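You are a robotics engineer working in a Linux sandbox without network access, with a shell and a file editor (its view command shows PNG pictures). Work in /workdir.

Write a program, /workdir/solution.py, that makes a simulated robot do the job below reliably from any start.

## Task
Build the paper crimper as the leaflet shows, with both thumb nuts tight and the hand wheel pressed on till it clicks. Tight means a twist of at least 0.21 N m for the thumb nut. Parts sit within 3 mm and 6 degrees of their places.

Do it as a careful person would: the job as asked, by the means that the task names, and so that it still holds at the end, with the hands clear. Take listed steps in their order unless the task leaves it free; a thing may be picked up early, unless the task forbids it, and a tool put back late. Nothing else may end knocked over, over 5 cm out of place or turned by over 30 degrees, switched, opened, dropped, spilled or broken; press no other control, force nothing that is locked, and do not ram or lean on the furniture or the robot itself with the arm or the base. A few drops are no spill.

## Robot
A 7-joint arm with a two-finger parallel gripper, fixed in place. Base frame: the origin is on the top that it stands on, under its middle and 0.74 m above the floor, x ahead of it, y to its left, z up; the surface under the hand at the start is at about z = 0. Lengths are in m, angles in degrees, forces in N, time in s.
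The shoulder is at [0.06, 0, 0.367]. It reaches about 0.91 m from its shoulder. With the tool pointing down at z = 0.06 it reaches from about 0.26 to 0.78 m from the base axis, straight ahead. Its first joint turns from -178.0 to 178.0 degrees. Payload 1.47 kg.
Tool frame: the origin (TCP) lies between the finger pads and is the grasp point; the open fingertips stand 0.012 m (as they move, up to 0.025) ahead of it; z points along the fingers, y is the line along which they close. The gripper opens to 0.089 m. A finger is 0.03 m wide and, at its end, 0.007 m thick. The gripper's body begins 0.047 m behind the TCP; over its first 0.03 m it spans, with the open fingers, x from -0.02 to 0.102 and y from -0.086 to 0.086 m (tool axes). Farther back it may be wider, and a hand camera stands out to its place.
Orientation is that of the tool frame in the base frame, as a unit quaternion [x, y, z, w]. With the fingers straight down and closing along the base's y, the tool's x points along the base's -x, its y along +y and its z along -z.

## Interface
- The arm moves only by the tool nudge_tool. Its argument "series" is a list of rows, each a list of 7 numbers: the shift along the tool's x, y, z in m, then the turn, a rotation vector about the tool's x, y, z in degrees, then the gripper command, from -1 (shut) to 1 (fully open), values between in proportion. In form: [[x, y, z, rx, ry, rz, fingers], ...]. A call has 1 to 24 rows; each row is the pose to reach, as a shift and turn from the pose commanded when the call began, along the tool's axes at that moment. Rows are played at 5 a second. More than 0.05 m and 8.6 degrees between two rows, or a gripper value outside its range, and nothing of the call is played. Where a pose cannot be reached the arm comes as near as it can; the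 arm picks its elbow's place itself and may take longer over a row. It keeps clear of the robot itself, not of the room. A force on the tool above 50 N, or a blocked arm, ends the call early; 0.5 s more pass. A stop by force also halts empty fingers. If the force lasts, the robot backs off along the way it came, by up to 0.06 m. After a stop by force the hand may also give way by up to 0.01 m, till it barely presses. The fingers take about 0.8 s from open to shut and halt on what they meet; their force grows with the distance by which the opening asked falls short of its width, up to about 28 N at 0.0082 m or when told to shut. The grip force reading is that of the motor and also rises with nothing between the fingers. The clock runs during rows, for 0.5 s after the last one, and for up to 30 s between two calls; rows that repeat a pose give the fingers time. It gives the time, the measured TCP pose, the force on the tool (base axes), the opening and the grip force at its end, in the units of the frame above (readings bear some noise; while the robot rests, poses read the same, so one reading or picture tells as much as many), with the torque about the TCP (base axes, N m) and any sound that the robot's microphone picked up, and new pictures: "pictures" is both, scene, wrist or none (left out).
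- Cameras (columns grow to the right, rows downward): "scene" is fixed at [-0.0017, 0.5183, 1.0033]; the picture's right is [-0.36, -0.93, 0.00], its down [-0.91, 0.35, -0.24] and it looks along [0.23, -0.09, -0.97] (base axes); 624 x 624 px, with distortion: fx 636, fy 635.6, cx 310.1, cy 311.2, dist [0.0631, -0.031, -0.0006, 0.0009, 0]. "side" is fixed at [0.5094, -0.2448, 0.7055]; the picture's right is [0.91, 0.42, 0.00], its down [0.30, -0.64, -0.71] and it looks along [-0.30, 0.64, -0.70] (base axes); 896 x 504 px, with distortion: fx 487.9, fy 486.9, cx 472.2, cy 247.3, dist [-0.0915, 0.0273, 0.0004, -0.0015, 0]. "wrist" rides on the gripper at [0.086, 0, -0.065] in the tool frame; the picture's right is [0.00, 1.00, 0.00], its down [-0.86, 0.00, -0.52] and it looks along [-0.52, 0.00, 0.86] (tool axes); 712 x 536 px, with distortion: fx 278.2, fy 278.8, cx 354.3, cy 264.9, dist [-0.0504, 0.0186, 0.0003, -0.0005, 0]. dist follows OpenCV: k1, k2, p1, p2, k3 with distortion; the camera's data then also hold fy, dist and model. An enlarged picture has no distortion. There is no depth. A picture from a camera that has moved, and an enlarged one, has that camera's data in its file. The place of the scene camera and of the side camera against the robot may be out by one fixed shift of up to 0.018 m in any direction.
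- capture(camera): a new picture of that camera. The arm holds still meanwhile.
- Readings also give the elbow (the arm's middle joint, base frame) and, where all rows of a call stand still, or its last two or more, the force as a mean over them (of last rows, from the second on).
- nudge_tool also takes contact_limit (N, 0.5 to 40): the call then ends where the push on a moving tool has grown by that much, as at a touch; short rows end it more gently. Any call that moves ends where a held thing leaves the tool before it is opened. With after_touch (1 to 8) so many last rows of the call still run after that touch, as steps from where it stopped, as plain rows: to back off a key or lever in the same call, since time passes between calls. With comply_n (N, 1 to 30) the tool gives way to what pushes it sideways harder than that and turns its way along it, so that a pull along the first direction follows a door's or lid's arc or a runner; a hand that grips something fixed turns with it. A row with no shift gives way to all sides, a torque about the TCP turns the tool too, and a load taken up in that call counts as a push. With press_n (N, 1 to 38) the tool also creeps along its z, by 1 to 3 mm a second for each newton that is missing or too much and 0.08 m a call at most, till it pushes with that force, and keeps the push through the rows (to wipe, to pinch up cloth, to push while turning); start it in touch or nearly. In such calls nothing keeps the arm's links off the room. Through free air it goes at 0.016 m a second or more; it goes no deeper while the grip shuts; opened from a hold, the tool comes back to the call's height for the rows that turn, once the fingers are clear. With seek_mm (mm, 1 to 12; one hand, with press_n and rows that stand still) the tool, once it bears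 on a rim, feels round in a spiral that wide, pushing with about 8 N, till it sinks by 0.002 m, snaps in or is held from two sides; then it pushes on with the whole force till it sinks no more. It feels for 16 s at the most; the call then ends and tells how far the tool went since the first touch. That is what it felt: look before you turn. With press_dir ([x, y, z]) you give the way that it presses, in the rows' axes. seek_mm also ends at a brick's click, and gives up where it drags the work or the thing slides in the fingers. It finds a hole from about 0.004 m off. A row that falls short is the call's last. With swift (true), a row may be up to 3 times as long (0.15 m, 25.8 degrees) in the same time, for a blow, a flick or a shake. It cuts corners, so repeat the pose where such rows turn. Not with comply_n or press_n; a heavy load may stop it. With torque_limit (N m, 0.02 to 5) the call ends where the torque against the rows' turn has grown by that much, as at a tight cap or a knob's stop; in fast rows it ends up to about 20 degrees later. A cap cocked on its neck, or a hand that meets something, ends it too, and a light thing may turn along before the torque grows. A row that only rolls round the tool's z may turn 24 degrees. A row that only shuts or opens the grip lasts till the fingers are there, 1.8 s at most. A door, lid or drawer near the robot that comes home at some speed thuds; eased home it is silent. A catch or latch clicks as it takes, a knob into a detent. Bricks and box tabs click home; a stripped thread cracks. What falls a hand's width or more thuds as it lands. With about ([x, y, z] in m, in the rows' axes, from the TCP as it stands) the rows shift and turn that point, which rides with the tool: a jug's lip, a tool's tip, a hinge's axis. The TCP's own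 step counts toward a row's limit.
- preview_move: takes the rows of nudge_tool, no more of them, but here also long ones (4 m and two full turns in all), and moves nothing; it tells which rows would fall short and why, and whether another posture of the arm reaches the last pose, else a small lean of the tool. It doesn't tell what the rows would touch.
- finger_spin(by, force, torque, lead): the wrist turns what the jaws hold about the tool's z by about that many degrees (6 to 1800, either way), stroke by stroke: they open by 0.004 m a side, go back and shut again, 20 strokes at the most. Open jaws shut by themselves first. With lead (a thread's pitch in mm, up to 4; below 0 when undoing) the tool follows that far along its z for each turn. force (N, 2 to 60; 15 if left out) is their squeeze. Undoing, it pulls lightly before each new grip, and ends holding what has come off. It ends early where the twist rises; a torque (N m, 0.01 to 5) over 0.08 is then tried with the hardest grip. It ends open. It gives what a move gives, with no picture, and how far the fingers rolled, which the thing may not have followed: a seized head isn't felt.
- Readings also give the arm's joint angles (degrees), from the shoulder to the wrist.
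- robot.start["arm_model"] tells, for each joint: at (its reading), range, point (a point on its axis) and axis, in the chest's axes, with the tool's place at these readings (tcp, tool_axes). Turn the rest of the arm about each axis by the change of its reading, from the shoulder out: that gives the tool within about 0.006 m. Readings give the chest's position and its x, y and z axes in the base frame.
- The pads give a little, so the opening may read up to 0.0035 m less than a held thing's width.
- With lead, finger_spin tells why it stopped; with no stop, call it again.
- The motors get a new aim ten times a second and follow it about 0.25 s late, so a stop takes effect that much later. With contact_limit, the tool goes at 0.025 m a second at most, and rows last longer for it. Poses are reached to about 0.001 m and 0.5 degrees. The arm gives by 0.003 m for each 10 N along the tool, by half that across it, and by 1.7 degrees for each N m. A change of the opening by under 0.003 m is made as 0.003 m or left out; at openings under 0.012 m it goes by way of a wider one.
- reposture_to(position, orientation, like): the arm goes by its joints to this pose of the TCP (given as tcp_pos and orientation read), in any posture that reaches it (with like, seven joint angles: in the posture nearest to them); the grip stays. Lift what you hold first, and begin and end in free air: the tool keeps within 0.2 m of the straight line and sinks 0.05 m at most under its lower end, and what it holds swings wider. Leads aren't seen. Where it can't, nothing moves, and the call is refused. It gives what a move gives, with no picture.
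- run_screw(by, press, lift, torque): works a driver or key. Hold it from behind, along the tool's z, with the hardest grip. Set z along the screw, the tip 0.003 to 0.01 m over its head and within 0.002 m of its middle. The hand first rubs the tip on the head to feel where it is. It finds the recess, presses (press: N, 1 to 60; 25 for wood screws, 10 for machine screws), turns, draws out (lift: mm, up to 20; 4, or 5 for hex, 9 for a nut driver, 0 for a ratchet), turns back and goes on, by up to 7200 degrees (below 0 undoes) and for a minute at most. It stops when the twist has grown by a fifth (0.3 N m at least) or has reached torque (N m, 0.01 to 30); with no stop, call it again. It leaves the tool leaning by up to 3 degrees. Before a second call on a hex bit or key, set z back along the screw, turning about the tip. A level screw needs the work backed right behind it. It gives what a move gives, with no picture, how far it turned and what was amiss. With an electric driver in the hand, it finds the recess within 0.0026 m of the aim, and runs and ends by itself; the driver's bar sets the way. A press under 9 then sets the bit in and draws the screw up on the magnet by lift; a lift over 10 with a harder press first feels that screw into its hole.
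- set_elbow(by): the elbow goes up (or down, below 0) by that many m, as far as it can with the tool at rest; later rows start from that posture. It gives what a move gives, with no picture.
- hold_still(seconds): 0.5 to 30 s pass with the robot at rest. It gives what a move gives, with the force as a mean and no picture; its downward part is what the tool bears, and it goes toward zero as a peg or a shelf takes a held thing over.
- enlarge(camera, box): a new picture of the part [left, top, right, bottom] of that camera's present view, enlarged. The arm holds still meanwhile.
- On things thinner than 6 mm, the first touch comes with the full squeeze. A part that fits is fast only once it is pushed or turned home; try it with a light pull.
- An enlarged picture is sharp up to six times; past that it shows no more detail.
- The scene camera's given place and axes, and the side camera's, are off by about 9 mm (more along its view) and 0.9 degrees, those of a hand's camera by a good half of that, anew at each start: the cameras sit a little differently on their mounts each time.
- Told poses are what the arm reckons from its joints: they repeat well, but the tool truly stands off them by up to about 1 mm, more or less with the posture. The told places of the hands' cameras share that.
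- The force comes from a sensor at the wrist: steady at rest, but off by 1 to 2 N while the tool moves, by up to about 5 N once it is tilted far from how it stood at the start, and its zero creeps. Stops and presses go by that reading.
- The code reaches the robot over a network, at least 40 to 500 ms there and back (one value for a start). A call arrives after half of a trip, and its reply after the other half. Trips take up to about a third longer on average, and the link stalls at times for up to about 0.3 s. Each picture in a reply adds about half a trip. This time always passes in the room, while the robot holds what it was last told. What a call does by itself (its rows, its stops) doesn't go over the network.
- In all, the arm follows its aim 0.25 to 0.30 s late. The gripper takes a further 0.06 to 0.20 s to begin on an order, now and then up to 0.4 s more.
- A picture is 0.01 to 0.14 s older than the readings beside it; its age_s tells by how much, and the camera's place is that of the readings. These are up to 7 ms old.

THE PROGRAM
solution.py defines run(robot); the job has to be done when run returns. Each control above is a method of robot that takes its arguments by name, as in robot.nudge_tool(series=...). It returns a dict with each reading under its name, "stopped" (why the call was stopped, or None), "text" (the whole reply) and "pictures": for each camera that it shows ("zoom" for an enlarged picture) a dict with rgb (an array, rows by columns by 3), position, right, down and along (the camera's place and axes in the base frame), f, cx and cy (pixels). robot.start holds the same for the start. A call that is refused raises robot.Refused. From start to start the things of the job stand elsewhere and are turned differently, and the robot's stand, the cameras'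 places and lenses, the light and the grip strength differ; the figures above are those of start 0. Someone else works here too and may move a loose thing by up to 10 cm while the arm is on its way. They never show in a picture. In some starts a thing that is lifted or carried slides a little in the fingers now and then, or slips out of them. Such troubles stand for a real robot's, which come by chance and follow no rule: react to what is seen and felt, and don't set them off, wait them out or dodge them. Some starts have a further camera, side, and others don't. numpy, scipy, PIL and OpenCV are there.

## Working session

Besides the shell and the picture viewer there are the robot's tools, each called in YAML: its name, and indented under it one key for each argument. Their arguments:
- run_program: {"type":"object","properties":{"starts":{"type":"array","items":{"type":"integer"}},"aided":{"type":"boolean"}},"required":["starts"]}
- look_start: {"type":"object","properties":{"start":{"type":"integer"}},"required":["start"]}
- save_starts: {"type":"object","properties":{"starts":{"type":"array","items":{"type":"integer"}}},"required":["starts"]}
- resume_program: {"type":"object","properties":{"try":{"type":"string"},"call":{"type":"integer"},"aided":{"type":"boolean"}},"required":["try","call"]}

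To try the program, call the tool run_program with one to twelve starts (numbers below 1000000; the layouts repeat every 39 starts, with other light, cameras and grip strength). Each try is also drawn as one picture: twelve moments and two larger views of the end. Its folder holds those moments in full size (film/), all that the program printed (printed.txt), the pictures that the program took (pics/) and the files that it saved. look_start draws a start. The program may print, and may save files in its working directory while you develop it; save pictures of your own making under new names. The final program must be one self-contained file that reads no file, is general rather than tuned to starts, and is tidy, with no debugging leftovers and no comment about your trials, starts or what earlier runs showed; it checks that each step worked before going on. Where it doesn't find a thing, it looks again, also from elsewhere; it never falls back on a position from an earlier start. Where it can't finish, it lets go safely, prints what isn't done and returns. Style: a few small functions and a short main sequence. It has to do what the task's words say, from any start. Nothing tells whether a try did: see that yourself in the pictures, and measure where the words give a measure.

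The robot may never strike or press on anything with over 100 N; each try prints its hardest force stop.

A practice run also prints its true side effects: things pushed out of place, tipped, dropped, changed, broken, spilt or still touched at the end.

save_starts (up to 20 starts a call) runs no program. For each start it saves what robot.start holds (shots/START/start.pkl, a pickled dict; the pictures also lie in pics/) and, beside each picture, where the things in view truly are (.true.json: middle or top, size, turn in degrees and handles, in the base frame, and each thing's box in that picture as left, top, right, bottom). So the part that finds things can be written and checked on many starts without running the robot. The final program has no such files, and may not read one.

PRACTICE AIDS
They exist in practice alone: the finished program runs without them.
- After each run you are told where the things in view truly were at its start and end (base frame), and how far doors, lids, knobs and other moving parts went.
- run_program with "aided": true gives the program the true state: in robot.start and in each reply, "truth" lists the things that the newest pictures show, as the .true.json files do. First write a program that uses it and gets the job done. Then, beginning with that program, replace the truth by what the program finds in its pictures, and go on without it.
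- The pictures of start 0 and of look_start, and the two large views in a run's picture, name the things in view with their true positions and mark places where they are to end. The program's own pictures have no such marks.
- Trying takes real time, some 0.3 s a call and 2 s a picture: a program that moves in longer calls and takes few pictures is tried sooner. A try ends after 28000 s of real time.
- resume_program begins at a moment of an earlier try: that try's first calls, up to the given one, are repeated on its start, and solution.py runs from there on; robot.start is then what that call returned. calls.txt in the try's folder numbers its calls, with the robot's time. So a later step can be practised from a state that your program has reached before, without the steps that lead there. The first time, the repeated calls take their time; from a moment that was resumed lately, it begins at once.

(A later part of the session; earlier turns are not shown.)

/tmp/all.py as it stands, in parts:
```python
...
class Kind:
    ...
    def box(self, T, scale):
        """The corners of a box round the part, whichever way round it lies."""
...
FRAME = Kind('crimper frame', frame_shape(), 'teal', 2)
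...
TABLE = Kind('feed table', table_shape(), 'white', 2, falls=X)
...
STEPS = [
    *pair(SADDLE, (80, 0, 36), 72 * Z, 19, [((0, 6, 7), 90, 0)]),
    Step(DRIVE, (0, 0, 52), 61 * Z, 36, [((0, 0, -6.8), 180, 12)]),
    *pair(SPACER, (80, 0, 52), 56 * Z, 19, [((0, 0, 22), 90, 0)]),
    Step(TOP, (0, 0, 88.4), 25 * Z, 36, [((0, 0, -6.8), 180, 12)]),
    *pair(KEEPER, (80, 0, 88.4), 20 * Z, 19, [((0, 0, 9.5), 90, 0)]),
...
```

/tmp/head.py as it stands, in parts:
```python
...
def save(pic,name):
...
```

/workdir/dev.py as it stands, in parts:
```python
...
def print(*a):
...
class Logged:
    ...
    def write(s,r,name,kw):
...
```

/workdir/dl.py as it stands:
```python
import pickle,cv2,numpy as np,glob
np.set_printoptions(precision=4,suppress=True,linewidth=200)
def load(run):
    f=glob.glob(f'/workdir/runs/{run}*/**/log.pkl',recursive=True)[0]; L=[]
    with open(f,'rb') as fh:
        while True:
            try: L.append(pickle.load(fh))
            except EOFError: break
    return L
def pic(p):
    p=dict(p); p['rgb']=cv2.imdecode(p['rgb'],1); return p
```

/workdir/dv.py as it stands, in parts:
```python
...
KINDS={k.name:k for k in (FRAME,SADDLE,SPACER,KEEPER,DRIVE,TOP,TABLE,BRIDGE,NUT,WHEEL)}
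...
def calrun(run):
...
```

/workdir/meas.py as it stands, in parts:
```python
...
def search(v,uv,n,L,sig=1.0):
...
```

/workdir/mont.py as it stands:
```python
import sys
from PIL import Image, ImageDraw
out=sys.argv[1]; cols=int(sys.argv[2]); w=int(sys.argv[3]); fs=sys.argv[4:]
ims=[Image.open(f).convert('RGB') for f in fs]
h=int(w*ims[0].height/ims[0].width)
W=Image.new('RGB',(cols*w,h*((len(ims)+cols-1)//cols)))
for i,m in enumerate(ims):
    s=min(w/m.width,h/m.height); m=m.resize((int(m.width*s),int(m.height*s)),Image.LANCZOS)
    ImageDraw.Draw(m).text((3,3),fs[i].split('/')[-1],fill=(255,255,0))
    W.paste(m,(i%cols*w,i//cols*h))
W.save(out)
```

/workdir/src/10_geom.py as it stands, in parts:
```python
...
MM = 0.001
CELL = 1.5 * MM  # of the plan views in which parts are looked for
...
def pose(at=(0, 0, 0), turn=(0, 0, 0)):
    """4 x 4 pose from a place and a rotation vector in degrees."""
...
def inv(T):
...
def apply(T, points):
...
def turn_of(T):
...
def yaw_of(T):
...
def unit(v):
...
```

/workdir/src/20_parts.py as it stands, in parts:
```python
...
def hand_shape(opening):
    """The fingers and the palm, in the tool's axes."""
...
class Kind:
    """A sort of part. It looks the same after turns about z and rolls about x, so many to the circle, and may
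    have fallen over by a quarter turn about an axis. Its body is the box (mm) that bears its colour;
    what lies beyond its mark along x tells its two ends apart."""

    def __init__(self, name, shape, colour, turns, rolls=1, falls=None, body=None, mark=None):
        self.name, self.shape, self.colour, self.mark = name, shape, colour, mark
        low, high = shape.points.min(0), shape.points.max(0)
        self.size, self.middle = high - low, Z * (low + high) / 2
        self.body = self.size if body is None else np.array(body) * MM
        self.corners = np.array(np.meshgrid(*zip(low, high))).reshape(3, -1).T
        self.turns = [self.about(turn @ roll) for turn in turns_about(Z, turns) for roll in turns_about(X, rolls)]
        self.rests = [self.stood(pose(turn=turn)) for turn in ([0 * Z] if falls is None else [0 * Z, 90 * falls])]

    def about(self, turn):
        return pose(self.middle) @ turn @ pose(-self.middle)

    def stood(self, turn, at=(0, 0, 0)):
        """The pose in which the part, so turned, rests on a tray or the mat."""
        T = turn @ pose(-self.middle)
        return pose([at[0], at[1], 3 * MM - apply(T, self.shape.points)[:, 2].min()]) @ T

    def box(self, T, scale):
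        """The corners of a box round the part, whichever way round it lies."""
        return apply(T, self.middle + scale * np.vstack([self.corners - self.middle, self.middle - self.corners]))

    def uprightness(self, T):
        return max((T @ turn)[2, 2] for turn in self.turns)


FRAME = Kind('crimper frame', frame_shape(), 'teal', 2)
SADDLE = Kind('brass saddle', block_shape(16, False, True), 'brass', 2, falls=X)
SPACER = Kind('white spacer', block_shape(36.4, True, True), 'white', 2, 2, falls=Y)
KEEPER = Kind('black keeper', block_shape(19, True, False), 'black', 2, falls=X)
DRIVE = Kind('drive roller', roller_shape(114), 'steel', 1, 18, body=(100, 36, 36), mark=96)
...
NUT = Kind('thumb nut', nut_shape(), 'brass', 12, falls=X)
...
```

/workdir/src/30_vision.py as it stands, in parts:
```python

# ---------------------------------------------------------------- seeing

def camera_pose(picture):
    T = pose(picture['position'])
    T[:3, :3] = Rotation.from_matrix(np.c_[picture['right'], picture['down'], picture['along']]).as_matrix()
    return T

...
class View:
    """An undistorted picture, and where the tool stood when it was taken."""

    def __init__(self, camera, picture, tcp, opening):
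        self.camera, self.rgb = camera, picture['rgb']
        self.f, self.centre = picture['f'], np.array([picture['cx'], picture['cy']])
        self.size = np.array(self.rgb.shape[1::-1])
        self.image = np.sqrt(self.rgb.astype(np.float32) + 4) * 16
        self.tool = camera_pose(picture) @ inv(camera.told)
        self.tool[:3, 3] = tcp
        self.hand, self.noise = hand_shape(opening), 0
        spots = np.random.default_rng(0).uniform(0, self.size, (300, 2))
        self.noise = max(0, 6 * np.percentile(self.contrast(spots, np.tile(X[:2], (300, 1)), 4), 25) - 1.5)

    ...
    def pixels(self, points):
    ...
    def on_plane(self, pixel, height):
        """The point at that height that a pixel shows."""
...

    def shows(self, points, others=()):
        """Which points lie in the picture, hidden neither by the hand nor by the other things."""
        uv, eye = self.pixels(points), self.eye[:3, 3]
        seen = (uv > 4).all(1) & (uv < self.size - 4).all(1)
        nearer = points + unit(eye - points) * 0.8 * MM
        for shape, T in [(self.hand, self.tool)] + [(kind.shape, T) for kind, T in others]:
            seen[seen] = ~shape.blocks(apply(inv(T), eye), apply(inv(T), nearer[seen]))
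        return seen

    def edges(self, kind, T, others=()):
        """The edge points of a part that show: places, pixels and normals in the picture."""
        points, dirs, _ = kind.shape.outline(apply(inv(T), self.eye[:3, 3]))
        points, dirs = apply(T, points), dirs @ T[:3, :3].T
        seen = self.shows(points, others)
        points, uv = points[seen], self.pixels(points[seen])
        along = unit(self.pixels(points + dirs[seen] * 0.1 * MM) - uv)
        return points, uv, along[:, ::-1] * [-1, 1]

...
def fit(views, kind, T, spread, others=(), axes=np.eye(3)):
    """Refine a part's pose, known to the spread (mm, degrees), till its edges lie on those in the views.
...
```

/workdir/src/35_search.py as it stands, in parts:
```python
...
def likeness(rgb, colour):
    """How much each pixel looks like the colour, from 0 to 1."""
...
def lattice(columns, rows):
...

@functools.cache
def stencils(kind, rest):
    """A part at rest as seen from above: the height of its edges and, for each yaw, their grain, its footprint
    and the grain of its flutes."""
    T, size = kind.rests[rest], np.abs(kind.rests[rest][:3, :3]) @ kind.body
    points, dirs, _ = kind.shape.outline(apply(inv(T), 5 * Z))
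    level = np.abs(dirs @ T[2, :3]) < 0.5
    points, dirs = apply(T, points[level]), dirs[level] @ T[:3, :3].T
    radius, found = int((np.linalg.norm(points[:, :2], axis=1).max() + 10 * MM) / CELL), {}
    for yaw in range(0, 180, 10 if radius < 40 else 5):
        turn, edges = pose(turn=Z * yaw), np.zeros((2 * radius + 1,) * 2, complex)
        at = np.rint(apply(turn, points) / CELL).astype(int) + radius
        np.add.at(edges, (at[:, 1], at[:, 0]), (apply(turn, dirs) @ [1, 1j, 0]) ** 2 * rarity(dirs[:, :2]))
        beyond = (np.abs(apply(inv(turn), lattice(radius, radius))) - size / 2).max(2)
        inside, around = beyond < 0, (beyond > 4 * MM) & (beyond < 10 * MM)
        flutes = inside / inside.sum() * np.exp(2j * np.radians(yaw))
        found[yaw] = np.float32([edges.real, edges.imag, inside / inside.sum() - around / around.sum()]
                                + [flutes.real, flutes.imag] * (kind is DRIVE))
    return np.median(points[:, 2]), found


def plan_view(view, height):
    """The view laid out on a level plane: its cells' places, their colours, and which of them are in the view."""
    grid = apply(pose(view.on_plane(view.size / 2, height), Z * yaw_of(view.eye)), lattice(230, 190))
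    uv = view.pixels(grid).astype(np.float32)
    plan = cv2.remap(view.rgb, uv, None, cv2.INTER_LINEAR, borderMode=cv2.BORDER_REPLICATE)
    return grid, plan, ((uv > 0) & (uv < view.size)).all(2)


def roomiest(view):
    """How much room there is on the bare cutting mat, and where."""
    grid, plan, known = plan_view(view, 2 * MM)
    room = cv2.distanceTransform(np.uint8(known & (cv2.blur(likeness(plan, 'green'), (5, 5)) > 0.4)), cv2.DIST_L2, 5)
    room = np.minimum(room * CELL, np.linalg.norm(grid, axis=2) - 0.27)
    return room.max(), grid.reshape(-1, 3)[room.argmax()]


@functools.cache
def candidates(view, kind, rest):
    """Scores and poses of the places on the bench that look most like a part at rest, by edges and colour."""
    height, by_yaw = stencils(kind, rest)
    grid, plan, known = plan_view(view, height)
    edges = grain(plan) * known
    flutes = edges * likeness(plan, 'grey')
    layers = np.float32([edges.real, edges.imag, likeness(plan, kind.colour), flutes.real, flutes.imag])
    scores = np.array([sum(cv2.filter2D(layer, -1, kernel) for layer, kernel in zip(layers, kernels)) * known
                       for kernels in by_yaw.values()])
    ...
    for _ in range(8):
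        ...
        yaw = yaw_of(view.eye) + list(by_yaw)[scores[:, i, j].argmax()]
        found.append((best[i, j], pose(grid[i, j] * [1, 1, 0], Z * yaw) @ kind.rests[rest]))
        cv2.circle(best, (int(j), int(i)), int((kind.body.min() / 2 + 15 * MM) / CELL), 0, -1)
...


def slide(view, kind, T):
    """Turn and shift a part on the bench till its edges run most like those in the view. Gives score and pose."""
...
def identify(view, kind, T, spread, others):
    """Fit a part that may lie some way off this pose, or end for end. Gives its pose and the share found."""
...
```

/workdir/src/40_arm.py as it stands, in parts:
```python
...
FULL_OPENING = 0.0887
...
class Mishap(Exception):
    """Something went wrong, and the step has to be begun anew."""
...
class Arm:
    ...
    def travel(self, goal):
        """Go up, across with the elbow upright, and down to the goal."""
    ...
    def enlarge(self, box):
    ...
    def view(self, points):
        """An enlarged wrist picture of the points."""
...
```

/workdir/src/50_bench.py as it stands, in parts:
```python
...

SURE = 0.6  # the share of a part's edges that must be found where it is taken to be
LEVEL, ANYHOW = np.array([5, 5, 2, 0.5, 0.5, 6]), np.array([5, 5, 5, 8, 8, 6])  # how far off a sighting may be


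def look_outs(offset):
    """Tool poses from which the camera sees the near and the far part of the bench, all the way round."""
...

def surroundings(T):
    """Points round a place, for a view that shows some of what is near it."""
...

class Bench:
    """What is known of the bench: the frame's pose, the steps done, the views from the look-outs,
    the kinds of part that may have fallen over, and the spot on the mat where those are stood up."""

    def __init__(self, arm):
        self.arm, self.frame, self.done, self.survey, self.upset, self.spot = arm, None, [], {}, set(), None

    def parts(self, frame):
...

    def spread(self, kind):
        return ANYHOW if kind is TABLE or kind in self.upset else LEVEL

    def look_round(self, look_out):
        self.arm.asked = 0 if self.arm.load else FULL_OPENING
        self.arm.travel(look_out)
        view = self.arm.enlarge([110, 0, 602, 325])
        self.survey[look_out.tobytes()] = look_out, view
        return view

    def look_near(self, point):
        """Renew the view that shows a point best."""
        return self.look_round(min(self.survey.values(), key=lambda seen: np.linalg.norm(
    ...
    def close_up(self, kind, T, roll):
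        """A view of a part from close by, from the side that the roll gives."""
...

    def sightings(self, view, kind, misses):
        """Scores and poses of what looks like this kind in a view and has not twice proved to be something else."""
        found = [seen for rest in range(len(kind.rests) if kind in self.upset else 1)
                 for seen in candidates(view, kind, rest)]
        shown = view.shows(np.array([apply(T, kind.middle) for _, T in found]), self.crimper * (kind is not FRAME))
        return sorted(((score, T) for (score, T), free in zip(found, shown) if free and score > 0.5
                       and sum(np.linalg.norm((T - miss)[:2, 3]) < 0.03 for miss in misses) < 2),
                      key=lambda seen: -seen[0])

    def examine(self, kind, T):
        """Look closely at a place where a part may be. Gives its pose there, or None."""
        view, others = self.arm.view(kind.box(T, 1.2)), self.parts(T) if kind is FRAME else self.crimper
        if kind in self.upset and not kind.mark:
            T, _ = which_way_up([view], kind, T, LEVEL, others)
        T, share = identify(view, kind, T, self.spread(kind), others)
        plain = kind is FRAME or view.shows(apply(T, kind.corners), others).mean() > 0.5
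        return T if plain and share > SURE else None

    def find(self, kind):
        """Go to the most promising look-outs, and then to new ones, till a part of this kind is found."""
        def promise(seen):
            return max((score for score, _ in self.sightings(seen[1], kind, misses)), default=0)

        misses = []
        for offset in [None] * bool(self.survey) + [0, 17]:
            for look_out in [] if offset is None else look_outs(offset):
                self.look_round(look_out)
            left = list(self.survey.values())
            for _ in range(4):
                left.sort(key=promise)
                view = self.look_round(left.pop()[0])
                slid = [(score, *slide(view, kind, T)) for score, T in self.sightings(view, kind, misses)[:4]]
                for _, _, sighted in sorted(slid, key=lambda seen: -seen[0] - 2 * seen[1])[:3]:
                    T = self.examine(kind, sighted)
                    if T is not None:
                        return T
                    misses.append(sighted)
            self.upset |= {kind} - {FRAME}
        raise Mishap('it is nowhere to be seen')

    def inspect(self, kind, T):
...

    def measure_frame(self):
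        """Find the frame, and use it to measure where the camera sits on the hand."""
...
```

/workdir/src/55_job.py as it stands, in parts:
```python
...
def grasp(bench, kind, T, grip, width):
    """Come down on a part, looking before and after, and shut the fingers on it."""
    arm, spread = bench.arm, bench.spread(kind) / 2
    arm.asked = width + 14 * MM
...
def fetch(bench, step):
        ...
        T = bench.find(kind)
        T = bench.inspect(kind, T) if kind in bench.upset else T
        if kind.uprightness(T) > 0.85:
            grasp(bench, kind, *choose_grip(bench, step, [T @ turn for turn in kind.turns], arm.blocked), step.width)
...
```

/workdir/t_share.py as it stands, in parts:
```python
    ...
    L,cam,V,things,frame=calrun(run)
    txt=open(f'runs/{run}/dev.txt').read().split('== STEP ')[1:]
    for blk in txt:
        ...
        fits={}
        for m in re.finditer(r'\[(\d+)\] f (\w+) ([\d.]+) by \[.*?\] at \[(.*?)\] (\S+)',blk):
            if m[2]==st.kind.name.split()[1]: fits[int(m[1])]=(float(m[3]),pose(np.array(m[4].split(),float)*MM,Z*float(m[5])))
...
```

View /tmp/m.jpg

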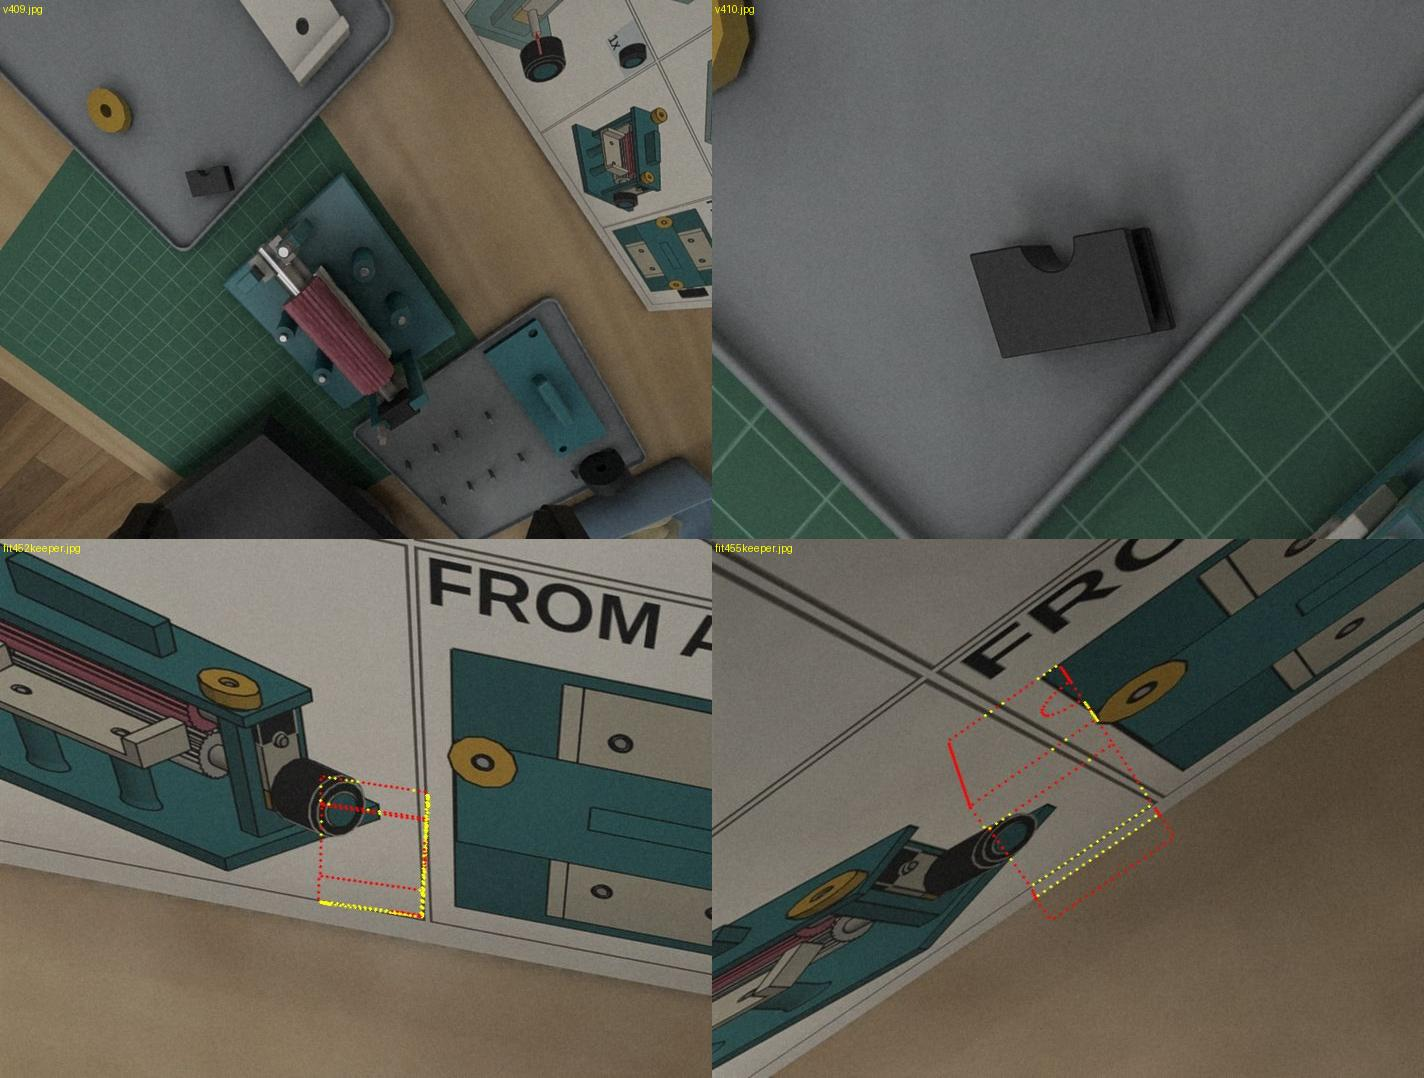

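```bash
cd /workdir; cat > best.sh <<'EOF'
sed -n "/== STEP $2 /,/== STEP $(($2+1)) /p" runs/$1/dev.txt | grep -vE ' f frame|RESULT|STOP stopped in row|repost' | sed -E 's/ by \[[^]]*\]//; s/ +/ /g' | awk '{k=$1; if($2=="f"){ if(k==last && $4>best){best=$4; line=$0} else if(k!=last){ if(line)print line; best=$4; line=$0}; last=k} else {if(line)print line; line=""; last=""; print}}' | sed 's/ f [a-z]* / /' | head -${3:-50} | cut -c1-110 | tr '\n' ';'; echo
EOF
sh best.sh 019_start86 12 45
```

```text
== STEP 12 thumb nut after call 395 t=864.5; [399] 0.98 at [545. 260.8 4.1] 135.4; [402] 0.94 at [545. 261.6 5. ] -74.9; [405] 0.98 at [544.5 261.8 4.7] -74.9;DROP thumb nut [0.54 0.26 0.13];MISHAP it slipped out of the fingers; [423] 0.29 at [465.4 128.9 115.7] 52.8; [427] 0.52 at [643.7 174.3 5.8] 28.2; [428] 0.43 at [651.3 166.4 16.5] -138.0; [429] 0.48 at [742.7 370.4 17.9] 179.3; [433] 0.48 at [492.6 143.7 17. ] 136.2; [434] 0.50 at [488.8 105.5 17.5] 141.5; [435] 0.30 at [314.6 75.1 18.9] -43.2; [439] 0.40 at [ 872.8 -122.4 17. ] 11.7; [440] 0.53 at [ 880.6 -127.1 19. ] 30.0; [441] 0.47 at [ 521.3 -167.3 16.5] 49.2; [445] 0.71 at [694.3 -53.2 17.4] 138.0; [446] 0.34 at [829.1 383.5 16.7] -85.4; [447] 0.35 at [884.7 263.7 16.1] 37.1; [481] 0.54 at [699. -57.6 18.3] 137.0; [482] 0.31 at [862.6 392.6 18.2] -38.5; [483] 0.33 at [873.3 260.8 18.8] -26.9; [487] 0.44 at [741.6 350.2 16.5] 179.7; [488] 0.34 at [900.8 429. 22.5] 111.9; [489] 0.24 at [802. 383.1 17.6] -47.2; [493] 0.61 at [221.6 410.8 15.9] 135.5; [496] 0.18 at [223.6 410.2 15.6] 135.9; [500] 0.30 at [220.7 408.6 16.4] 136.0;MISHAP it is not where it was seen; [509] 0.29 at [464.7 127.9 121.8] 50.5; [513] 0.64 at [644.8 173.1 4.9] 24.6; [516] 0.58 at [646.8 173.9 9.4] 23.8; [520] 0.53 at [646.4 175.6 10. ] 24.1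;MISHAP it is not where it was seen; [529] 0.32 at [465.2 129.3 115.5] 51.6; [533] 0.64 at [644.8 172.9 4.8] 25.1; [536] 0.58 at [647.1 173.7 10.1] 25.2; [540] 0.52 at [646.3 175.4 9.5] 25.1;MISHAP it is not where it was seen; [549] 0.29 at [464.8 127.3 115.6] 51.3; [553] 0.62 at [644.9 172.8 4.9] 54.0; [556] 0.61 at [647.2 173.5 11.4] 52.8; [560] 0.47 at [646.4 175.6 10.5] 53.6;MISHAP it is not where it was seen; [569] 0.29 at [465.3 129.3 115.7] 51.5;
```

```bash
cd /workdir; python mont.py /tmp/m.jpg 3 470 runs/019_start86/fit427nut.jpg runs/019_start86/fit516nut.jpg runs/019_start86/fit520nut.jpg runs/019_start86/fit445nut.jpg runs/019_start86/fit493nut.jpg runs/019_start86/fit440nut.jpg
```

```text
(no output)
```

View /tmp/m.jpg

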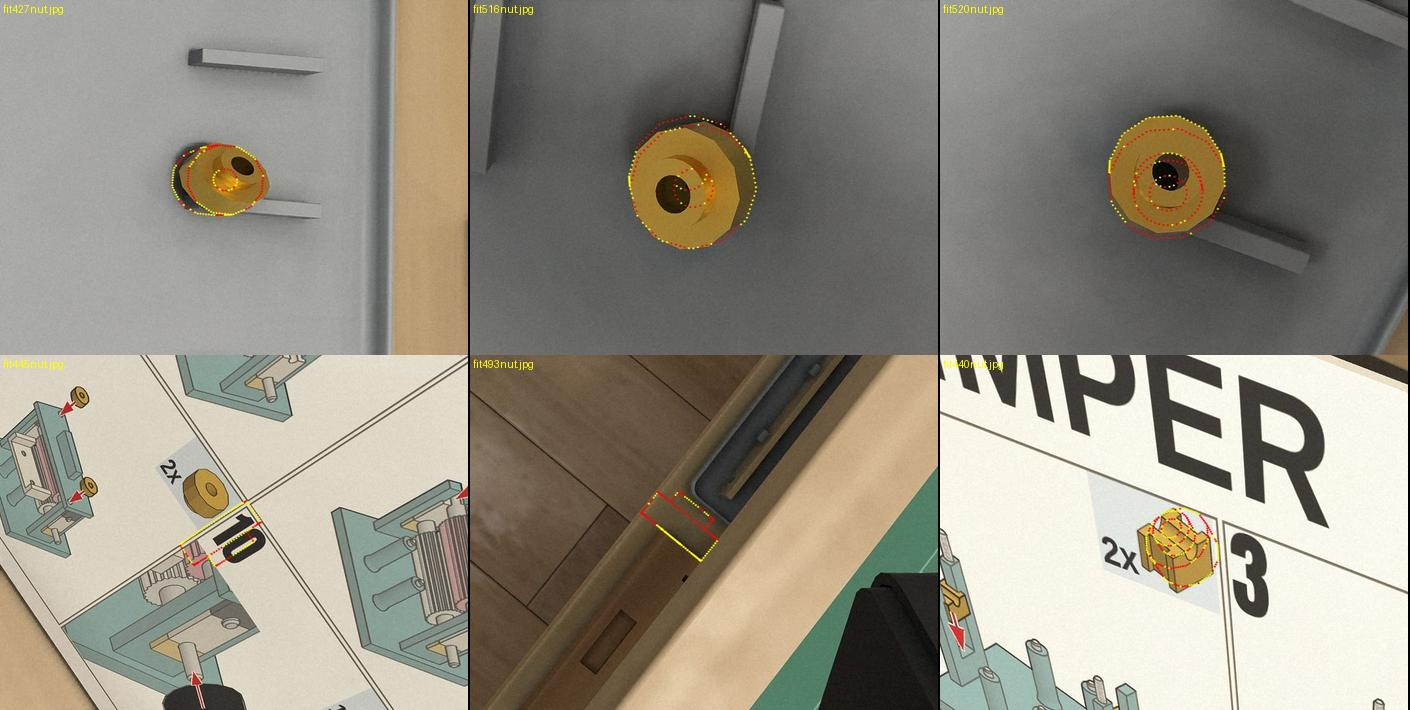

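```bash
cd /workdir; cp -r src /tmp/src_019; python - <<'EOF'
import re
def sub(p,*pairs):
    s=open(p).read()
    for a,b in pairs:
        assert a in s,(p,a); s=s.replace(a,b)
    open(p,'w').write(s)
sub('src/20_parts.py',
('''It looks the same after turns about z and rolls about x, so many to the circle, and may
    have fallen over by a quarter turn about an axis. Its body is the box (mm) that bears its colour;
    what lies beyond its mark along x tells its two ends apart."""''','''It looks the same after turns about z and rolls about x, so many to the circle.
    Its body is the box (mm) that bears its colour; what lies beyond its mark along x tells its two ends apart."""'''),
(' falls=None,',''),(', falls=X',''),(', falls=Y',''),
('''        self.turns = [self.about(turn @ roll) for turn in turns_about(Z, turns) for roll in turns_about(X, rolls)]
        self.rests = [self.stood(pose(turn=turn)) for turn in ([0 * Z] if falls is None else [0 * Z, 90 * falls])]

    def about(self, turn):
        return pose(self.middle) @ turn @ pose(-self.middle)
''','''        self.turns = [pose(self.middle) @ turn @ roll @ pose(-self.middle)
                      for turn in turns_about(Z, turns) for roll in turns_about(X, rolls)]
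'''))
sub('src/30_vision.py',
('''        points, uv = points[seen], self.pixels(points[seen])
        along = unit(self.pixels(points + dirs[seen] * 0.1 * MM) - uv)
''','''        seen = np.flatnonzero(seen)[np.sort(np.unique(self.pixels(points[seen]) // 3 @ [1, 1j], return_index=True)[1])]
        points, uv = points[seen], self.pixels(points[seen])
        along = unit(self.pixels(points + dirs[seen] * 0.1 * MM) - uv)
'''),
('''        """The edge points of a part that show: places, pixels and normals in the picture."""''','''        """The edge points of a part that show, thinned where they crowd: places, pixels and normals in the picture."""'''),
('''        self.hand, self.noise = hand_shape(opening), 0''','''        self.hand, self.earlier, self.noise = hand_shape(opening), self, 0'''),
('''    """An undistorted picture, and where the tool stood when it was taken."""''','''    """An undistorted picture, where the tool stood when it was taken, and the earliest view from there."""'''))
s=open('src/35_search.py').read()
a=s.index('@functools.cache\ndef look_alikes')
s=s[:a]+'''@functools.cache
def rests(kind):
    """The turns in which a part may come to rest, 30 degrees apart, but for those that look the same."""
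    found = []
    for turn in (pose(turn=Z * yaw) @ pose(turn=side) for yaw in (0, 30, 60)
                 for side in Rotation.create_group('O').as_rotvec(degrees=True)):
        if not any(np.allclose(turn[:, :3], (other @ same)[:, :3], atol=0.2) for other in found for same in kind.turns):
            found.append(turn)
    return found


def tumbled(views, kind, T, others):
    """Fit a part that may lie on any side about this pose. Gives its pose and the share found."""
    pixel, seen = views[0].pixels(apply(T, kind.middle)), [(T, 0)]
    for turn in (pose(turn=Z * yaw_of(T)) @ rest for rest in rests(kind)):
        seen.append((kind.stood(turn, views[0].on_plane(pixel, apply(kind.stood(turn), kind.middle)[2])), 0))
    for count in (len(seen), 8, 4, 2):
        seen = sorted((fit(views, kind, T, ANYHOW, others) for T, _ in seen[:count]), key=lambda seen: -seen[1])
    return identify(views[-1], kind, seen[0][0], LEVEL / 2, others) if kind is DRIVE else seen[0]
'''
open('src/35_search.py','w').write(s)
sub('src/35_search.py',
('def stencils(kind, rest):','def stencils(kind):'),
('''    T, size = kind.rests[rest], np.abs(kind.rests[rest][:3, :3]) @ kind.body
''','''    T = kind.stood(pose())
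'''),
('- size / 2).max(2)','- kind.body / 2).max(2)'),
('''    uv = view.pixels(grid).astype(np.float32)
    plan = cv2.remap(view.rgb, uv, None, cv2.INTER_LINEAR, borderMode=cv2.BORDER_REPLICATE)
    return grid, plan, ((uv > 0) & (uv < view.size)).all(2)
''','''    uv = view.pixels(grid)
    return grid, view.colours(grid), ((uv > 0) & (uv < view.size)).all(2)


def newcomers(view, kind, grid):
    """Where a view shows more of a kind's colour than the earliest one from there did."""
    now, then = (cv2.blur(seen.colours(grid), (3, 3)) for seen in (view, view.earlier))
    changed = np.linalg.norm(np.sqrt(now + 4.0) - np.sqrt(then + 4.0), axis=2) > 1.2
    return changed & (likeness(now, kind.colour) > likeness(then, kind.colour) + 0.04)


def is_new(view, kind, T):
    """Whether what a view shows in a part's place has come there since the earliest view."""
    radius = int(kind.body.max() / 2 / CELL)
    return newcomers(view, kind, lattice(radius, radius) + apply(T, kind.middle)).sum() > 15
'''),
('''def candidates(view, kind, rest):
    """Scores and poses of the places on the bench that look most like a part at rest, by edges and colour."""
    height, by_yaw = stencils(kind, rest)''','''def candidates(view, kind, astray):
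    """Scores and poses of the places on the bench that look most like a part at rest, by edges and colour.
    For a part that has gone astray, being new in the view counts too."""
    height, by_yaw = stencils(kind)'''),
('''    layers = np.float32([edges.real, edges.imag, likeness(plan, kind.colour), flutes.real, flutes.imag])''',
'''    colour = likeness(plan, kind.colour) + astray * 1.5 * newcomers(view, kind, grid) * known
    layers = np.float32([edges.real, edges.imag, colour, flutes.real, flutes.imag])'''),
("pose(grid[i, j] * [1, 1, 0], Z * yaw) @ kind.rests[rest])","kind.stood(pose(turn=Z * yaw), grid[i, j]))"))
sub('src/30_vision.py',
('''    def shows(self''','''    def colours(self, grid):
        """The picture's colours at a grid of points."""
        return cv2.remap(self.rgb, np.float32(self.pixels(grid)), None, cv2.INTER_LINEAR, None, cv2.BORDER_REPLICATE)

    def shows(self'''),
('''# ---------------------------------------------------------------- seeing
''','''# ---------------------------------------------------------------- seeing

SURE = 0.6  # the share of a part's edges that must be found where it is taken to be
LEVEL, ANYHOW = np.array([5, 5, 2, 0.5, 0.5, 6]), np.array([5, 5, 5, 8, 8, 8])  # how far off a sighting may be

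'''))
sub('src/50_bench.py',
('''SURE = 0.6  # the share of a part's edges that must be found where it is taken to be
LEVEL, ANYHOW = np.array([5, 5, 2, 0.5, 0.5, 6]), np.array([5, 5, 5, 8, 8, 6])  # how far off a sighting may be


''',''))
EOF
cat > /tmp/t.py <<'EOF'
import sys; sys.path.insert(0,'/workdir')
from dv import *
print({k.name:len(rests(k)) for k in KINDS.values()})
def show(v,kind,T,name):
    im=v.rgb.copy(); _,uv,n=v.edges(kind,T)
    for a in uv: cv2.circle(im,tuple((a*16).astype(int)),14,(255,0,0),-1,cv2.LINE_AA,4)
    Image.fromarray(im).save(f'/tmp/{name}.jpg')
def go(V,ns,kind,at,name=None):
    t=time.time(); T,sh=tumbled([V[n] for n in ns],kind,kind.stood(pose(turn=Z*17),np.array(at)*MM),[])
    print(ns,kind.name,round(sh,2),apply(T,kind.middle)*1000,T[2,:3].round(2),round(time.time()-t,1))
    if name: show(V[ns[-1]],kind,T,name)
L,cam,V,things,frame=calrun('019_start86')
go(V,[427],NUT,(644,174),'a'); go(V,[516,520],NUT,(645,173),'b'); go(V,[445],NUT,(694,-53)); go(V,[493],NUT,(221,410)); go(V,[440],NUT,(880,-127))
L,cam,V,things,frame=calrun('019_start84')
go(V,[410],KEEPER,(236,395),'c'); go(V,[452],KEEPER,(486,148)); go(V,[526],KEEPER,(493,159)); go(V,[404],KEEPER,(56,-110)); go(V,[364],KEEPER,(211,415))
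EOF
timeout 500 python /tmp/t.py;  python mont.py /tmp/m.jpg 3 470 /tmp/a.jpg /tmp/b.jpg /tmp/c.jpg
```

```text
{'crimper frame': 36, 'brass saddle': 36, 'white spacer': 18, 'black keeper': 36, 'drive roller': 14, 'top roller': 7, 'feed table': 36, 'crimper bridge': 36, 'thumb nut': 14, 'hand wheel': 14}
[427] thumb nut 0.7 [646.0912 174.2657  17.1423] [-0.99 -0.11  0.1 ] 2.7
[516, 520] thumb nut 0.84 [645.7732 174.8862  17.2486] [-0.39  0.16 -0.91] 3.5
[445] thumb nut 0.65 [686.5963 -38.7815   9.6726] [-0.01  1.    0.03] 2.7
[493] thumb nut 0.51 [218.9913 407.0118  14.1868] [ 0.04  0.99 -0.16] 2.8
[440] thumb nut 0.56 [ 873.9783 -126.4312   19.2964] [0.04 0.99 0.13] 2.8
[410] black keeper 0.96 [234.1368 393.0695  13.1775] [ 1.   -0.01  0.01] 4.8
[452] black keeper 0.54 [481.2027 153.7936  13.4623] [-0.02  0.06 -1.  ] 5.6
[526] black keeper 0.72 [495.7193 168.3355  14.5372] [-0.99  0.07  0.1 ] 4.5
[404] black keeper 0.64 [  57.7647 -109.662    14.0589] [ 0.05 -0.03  1.  ] 5.2
[364] black keeper 0.88 [211.2799 414.5196  12.0063] [-0.02 -0.    1.  ] 4.8
```

View /tmp/m.jpg

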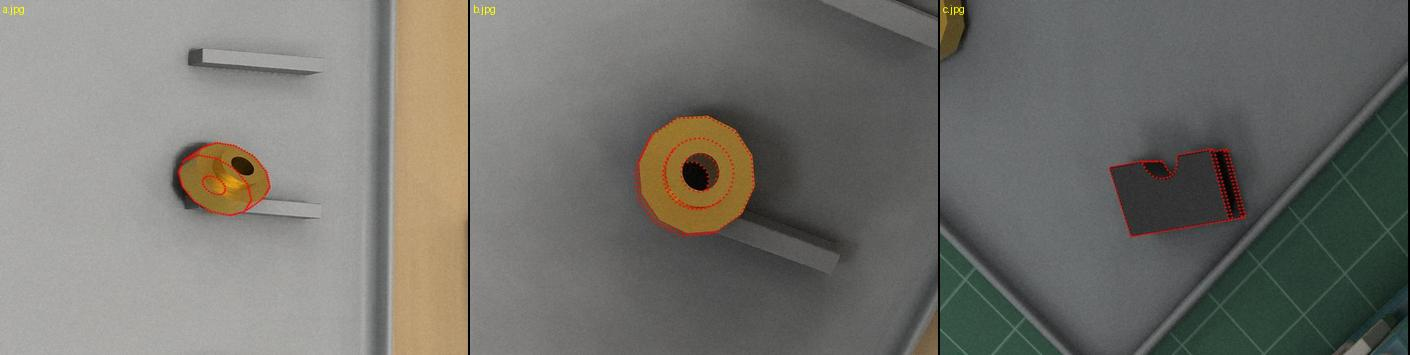

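```bash
cd /workdir; cat > ed.py <<'EOF'
def sub(p,*pairs):
    s=open(p).read()
    for a,b in pairs:
        assert a in s,(p,a); s=s.replace(a,b)
    open(p,'w').write(s)
def between(p,a,b,new):
    s=open(p).read(); i=s.index(a); j=s.index(b,i+1) if b else len(s); open(p,'w').write(s[:i]+new+s[j:])
EOF
python - <<'EOF'
from ed import *
p='src/50_bench.py'
between(p,'    def spread(self, kind)','    def look_near','''    def look_round(self, look_out):
        self.arm.asked = 0 if self.arm.load else FULL_OPENING
        self.arm.travel(look_out)
        view, key = self.arm.enlarge([110, 0, 602, 325]), look_out.tobytes()
        view.earlier = self.survey[key][1].earlier if key in self.survey else view
        self.survey[key] = look_out, view
        return view

''')
between(p,'    def sightings(','    def measure_frame','''    def sightings(self, view, kind, misses):
        """Scores and poses of what looks like this kind in a view and has not twice proved to be something else."""
        found = candidates(view, kind, kind in self.astray)
        shown = view.shows(np.array([apply(T, kind.middle) for _, T in found]), self.crimper * (kind is not FRAME))
        return [(score, T) for (score, T), free in zip(found, shown) if free and score > 0.5
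                and sum(np.linalg.norm((T - miss)[:2, 3]) < 0.03 for miss in misses) < 2]

    def leads(self, view, kind, misses):
        """The three likeliest poses in a view, each with its score and whether it is a stray newcomer."""
        found = []
        for score, T in self.sightings(view, kind, misses)[:4]:
            new = kind in self.astray and is_new(view, kind, T)
            match, T = (0.6, T) if new else slide(view, kind, T)
            found.append((score + 2 * match, T, new))
        return sorted(found, key=lambda lead: -lead[0])[:3]

    def examine(self, kind, T, new):
        """Enlarge a place where a part may be. Gives its pose there, or None."""
        view, others = self.arm.view(kind.box(T, 1.2 + 0.4 * new)), self.parts(T) if kind is FRAME else self.crimper
        T, share = tumbled([view], kind, T, others) if new else identify(view, kind, T, spread_of(kind), others)
        plain = kind is FRAME or view.shows(apply(T, kind.corners), others).mean() > 0.5
        return T if plain and share > SURE else None

    def inspect(self, kind, T):
        """Look from two sides how a part lies that may have fallen over."""
        views = [self.close_up(kind, T, side * self.chance.uniform(35, 65)) for side in (-1, 1)]
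        T, share = tumbled(views, kind, T, self.crimper)
        if share < SURE:
            raise Mishap('it is not where it was seen')
        return T

    def find(self, kind):
        """Go to the most promising look-outs, and then to new ones, till a part of this kind is found."""
        def promise(seen):
            return max((score for score, _ in self.sightings(seen[1], kind, misses)), default=0)

        misses = []
        for offset in [None] * bool(self.survey) + [0, 17]:
            for look_out in [] if offset is None else look_outs(offset):
                self.look_round(look_out)
            left = list(self.survey.values())
            for _ in range(4):
                left.sort(key=promise)
                for _, sighted, new in self.leads(self.look_round(left.pop()[0]), kind, misses):
                    T = self.examine(kind, sighted, new)
                    if T is not None:
                        return self.inspect(kind, T) if new else T
                    misses.append(sighted)
            self.astray |= {kind} - {FRAME}
        raise Mishap('it is nowhere to be seen')

''')
sub(p,('''        self.arm, self.frame, self.done, self.survey, self.upset, self.spot = arm, None, [], {}, set(), None
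''','''        self.arm, self.frame, self.done, self.survey, self.astray, self.spot = arm, None, [], {}, set(), None
        self.chance = np.random.default_rng(0)
'''),
("the kinds of part that may have fallen over, and the spot on the mat where those are stood up","the kinds of part that may have gone astray, and the spot on the mat where fallen ones are stood up"),
('''def surroundings(''','''def spread_of(kind):
    """How far off a sighting may be; a table may lean on the rim or the ribs of a tray."""
    return ANYHOW if kind is TABLE else LEVEL


def surroundings('''))
sub('src/55_job.py',("bench.spread(kind)","spread_of(kind)"),("        T = bench.inspect(kind, T) if kind in bench.upset else T\n",""),("bench.upset","bench.astray"))
EOF
cat > /tmp/t.py <<'EOF'
import sys; sys.path.insert(0,'/workdir')
from dv import *
import re
for run in sys.argv[1:]:
    L,cam,V,things,frame=calrun(run); txt=open(f'runs/{run}/dev.txt').read()
    S=[v for v in V.values() if L[v.n]['args']['box']==[110,0,602,325]]
    for v in S: v.earlier=[u for u in S if np.abs(u.tool-v.tool).max()<0.01][0]
    for blk in txt.split('== STEP ')[1:]:
        if 'DROP' not in blk: continue
        k=int(blk.split()[0]); kind=STEPS[k].kind
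        n0=int(re.search(r'\[(\d+)\]',blk[blk.index('DROP'):].split('MISHAP')[1])[1])
        b=Bench(None); b.frame=frame; b.done=STEPS[:k]; b.astray={kind}
        print('==',run[-2:],kind.name)
        for v in [v for v in S if v.n>n0-10][:(2 if 'not where' not in blk else 6)]:
            print('  ',v.n,[(round(float(s),2),tuple((apply(T,kind.middle)[:2]*1000).round().astype(int).tolist()),'NEW'*bool(new)) for s,T,new in b.leads(v,kind,[])])
EOF
timeout 550 python /tmp/t.py 019_start84 019_start86 019_start47 019_start53 | sed "s/, ''//g"
```

```text
== 84 brass saddle
   96 [(4.02, (313, 416), 'NEW'), (1.64, (210, 478)), (1.58, (282, 536))]
   106 [(4.02, (312, 416), 'NEW'), (1.61, (210, 475)), (1.6, (281, 536))]
== 84 white spacer
   222 [(3.43, (314, 479), 'NEW'), (2.38, (216, 519), 'NEW'), (2.36, (283, 407), 'NEW')]
   231 [(3.02, (316, 478), 'NEW'), (2.72, (269, 420), 'NEW'), (2.71, (203, 532), 'NEW')]
== 84 black keeper
   382 [(2.99, (231, 395), 'NEW'), (2.7, (279, 416), 'NEW'), (2.58, (291, 477), 'NEW')]
   391 [(3.18, (238, 392), 'NEW'), (2.68, (281, 414), 'NEW'), (2.67, (213, 534), 'NEW')]
   397 [(2.24, (692, 189), 'NEW'), (2.13, (723, 417), 'NEW'), (2.06, (664, 398), 'NEW')]
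   403 [(2.27, (196, -46), 'NEW'), (2.26, (265, 32), 'NEW'), (2.24, (182, 32), 'NEW')]
   409 [(3.21, (238, 391), 'NEW'), (2.69, (213, 530), 'NEW'), (2.66, (283, 414), 'NEW')]
   415 [(2.76, (222, 390), 'NEW'), (2.69, (278, 415), 'NEW'), (2.63, (291, 477), 'NEW')]
== 86 thumb nut
   417 [(3.45, (643, 175), 'NEW'), (1.51, (858, 385)), (1.43, (713, -41))]
   426 [(3.53, (643, 175), 'NEW'), (1.89, (866, 415), 'NEW'), (1.5, (785, 369))]
   432 []
   438 [(1.97, (878, -126))]
   444 [(3.52, (643, 174), 'NEW'), (2.02, (875, 266), 'NEW'), (1.51, (701, -57))]
   450 []
== 47 brass saddle
   98 [(2.32, (534, 165), 'NEW'), (1.72, (638, 254)), (1.56, (545, 262))]
   108 [(3.51, (535, 167), 'NEW'), (2.22, (515, 178), 'NEW'), (1.72, (557, 161), 'NEW')]
== 47 drive roller
   165 [(2.71, (392, -68), 'NEW'), (2.67, (311, -130), 'NEW'), (2.59, (360, -89), 'NEW')]
   175 [(2.95, (309, -141), 'NEW'), (2.67, (412, -43), 'NEW'), (2.64, (366, -68), 'NEW')]
== 47 white spacer
   260 [(3.33, (605, 246), 'NEW'), (2.44, (432, 61), 'NEW'), (2.35, (659, 280), 'NEW')]
   269 [(3.31, (605, 246), 'NEW'), (2.53, (572, 225), 'NEW'), (2.51, (652, 309), 'NEW')]
== 47 top roller
   325 [(3.96, (289, -147), 'NEW'), (2.75, (266, -172), 'NEW'), (2.7, (315, -124), 'NEW')]
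   334 [(3.98, (288, -147), 'NEW'), (2.73, (265, -172), 'NEW'), (2.67, (315, -125), 'NEW')]
== 47 black keeper
   448 [(2.5, (461, 103), 'NEW'), (2.43, (498, 210), 'NEW'), (2.31, (428, 76), 'NEW')]
   457 [(2.86, (500, 212), 'NEW'), (1.95, (482, 228), 'NEW'), (1.07, (600, 75))]
== 53 feed table
   343 [(3.2, (372, 468), 'NEW'), (2.45, (376, 442), 'NEW'), (2.33, (210, 589), 'NEW')]
   352 [(3.21, (373, 468), 'NEW'), (2.45, (375, 440), 'NEW'), (2.25, (190, 416), 'NEW')]
== 53 crimper bridge
   406 [(2.5, (362, 12), 'NEW'), (2.12, (278, -50), 'NEW'), (2.11, (276, -15), 'NEW')]
   415 [(2.56, (362, 13), 'NEW'), (2.11, (325, -176), 'NEW'), (2.05, (276, -22), 'NEW')]
== 53 hand wheel
   535 [(2.89, (392, -93), 'NEW'), (2.34, (418, -105), 'NEW')]
   545 [(2.74, (386, -97), 'NEW'), (2.56, (381, -314), 'NEW'), (2.51, (264, -147), 'NEW')]
```

```bash
cd /workdir; cat > /tmp/t2.py <<'EOF'
import sys; sys.path.insert(0,'/workdir')
from dv import *
for run,kind,ns in (('019_start84',KEEPER,(397,409)),('019_start86',NUT,(444,)),('019_start47',DRIVE,(175,))):
    L,cam,V,things,frame=calrun(run)
    S=[v for v in V.values() if L[v.n]['args']['box']==[110,0,602,325]]
    for v in S: v.earlier=[u for u in S if np.abs(u.tool-v.tool).max()<0.01][0]
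    for n in ns:
        v=V[n]; grid,plan,known=plan_view(v,0.02); m=newcomers(v,kind,grid)&known
        im=plan*known[...,None]; im[m]=(255,0,255); Image.fromarray(im).save(f'/tmp/n{n}.jpg')
        print(n,(v.tool-v.earlier.tool)[:3,3]*1000,turn_of(inv(v.tool)@v.earlier.tool),v.rgb.mean((0,1))/v.earlier.rgb.mean((0,1)))
EOF
python /tmp/t2.py; python mont.py /tmp/m.jpg 2 600 /tmp/n397.jpg /tmp/n409.jpg /tmp/n444.jpg /tmp/n175.jpg
```

```text
397 [-0.4  1.1  0.5] [-0.2732  0.0727  0.1825] [1.0162 1.0155 1.0171]
409 [ 1.  -0.8  1.1] [-0.2091 -0.4379  0.2017] [1.0485 1.0371 1.0463]
444 [0.2 0.1 0.8] [ 0.0355  0.4919 -0.1257] [0.9052 0.8997 0.8968]
175 [0.4 0.2 0.4] [ 0.3798 -0.0342  0.2363] [0.955  0.9501 0.9481]
```

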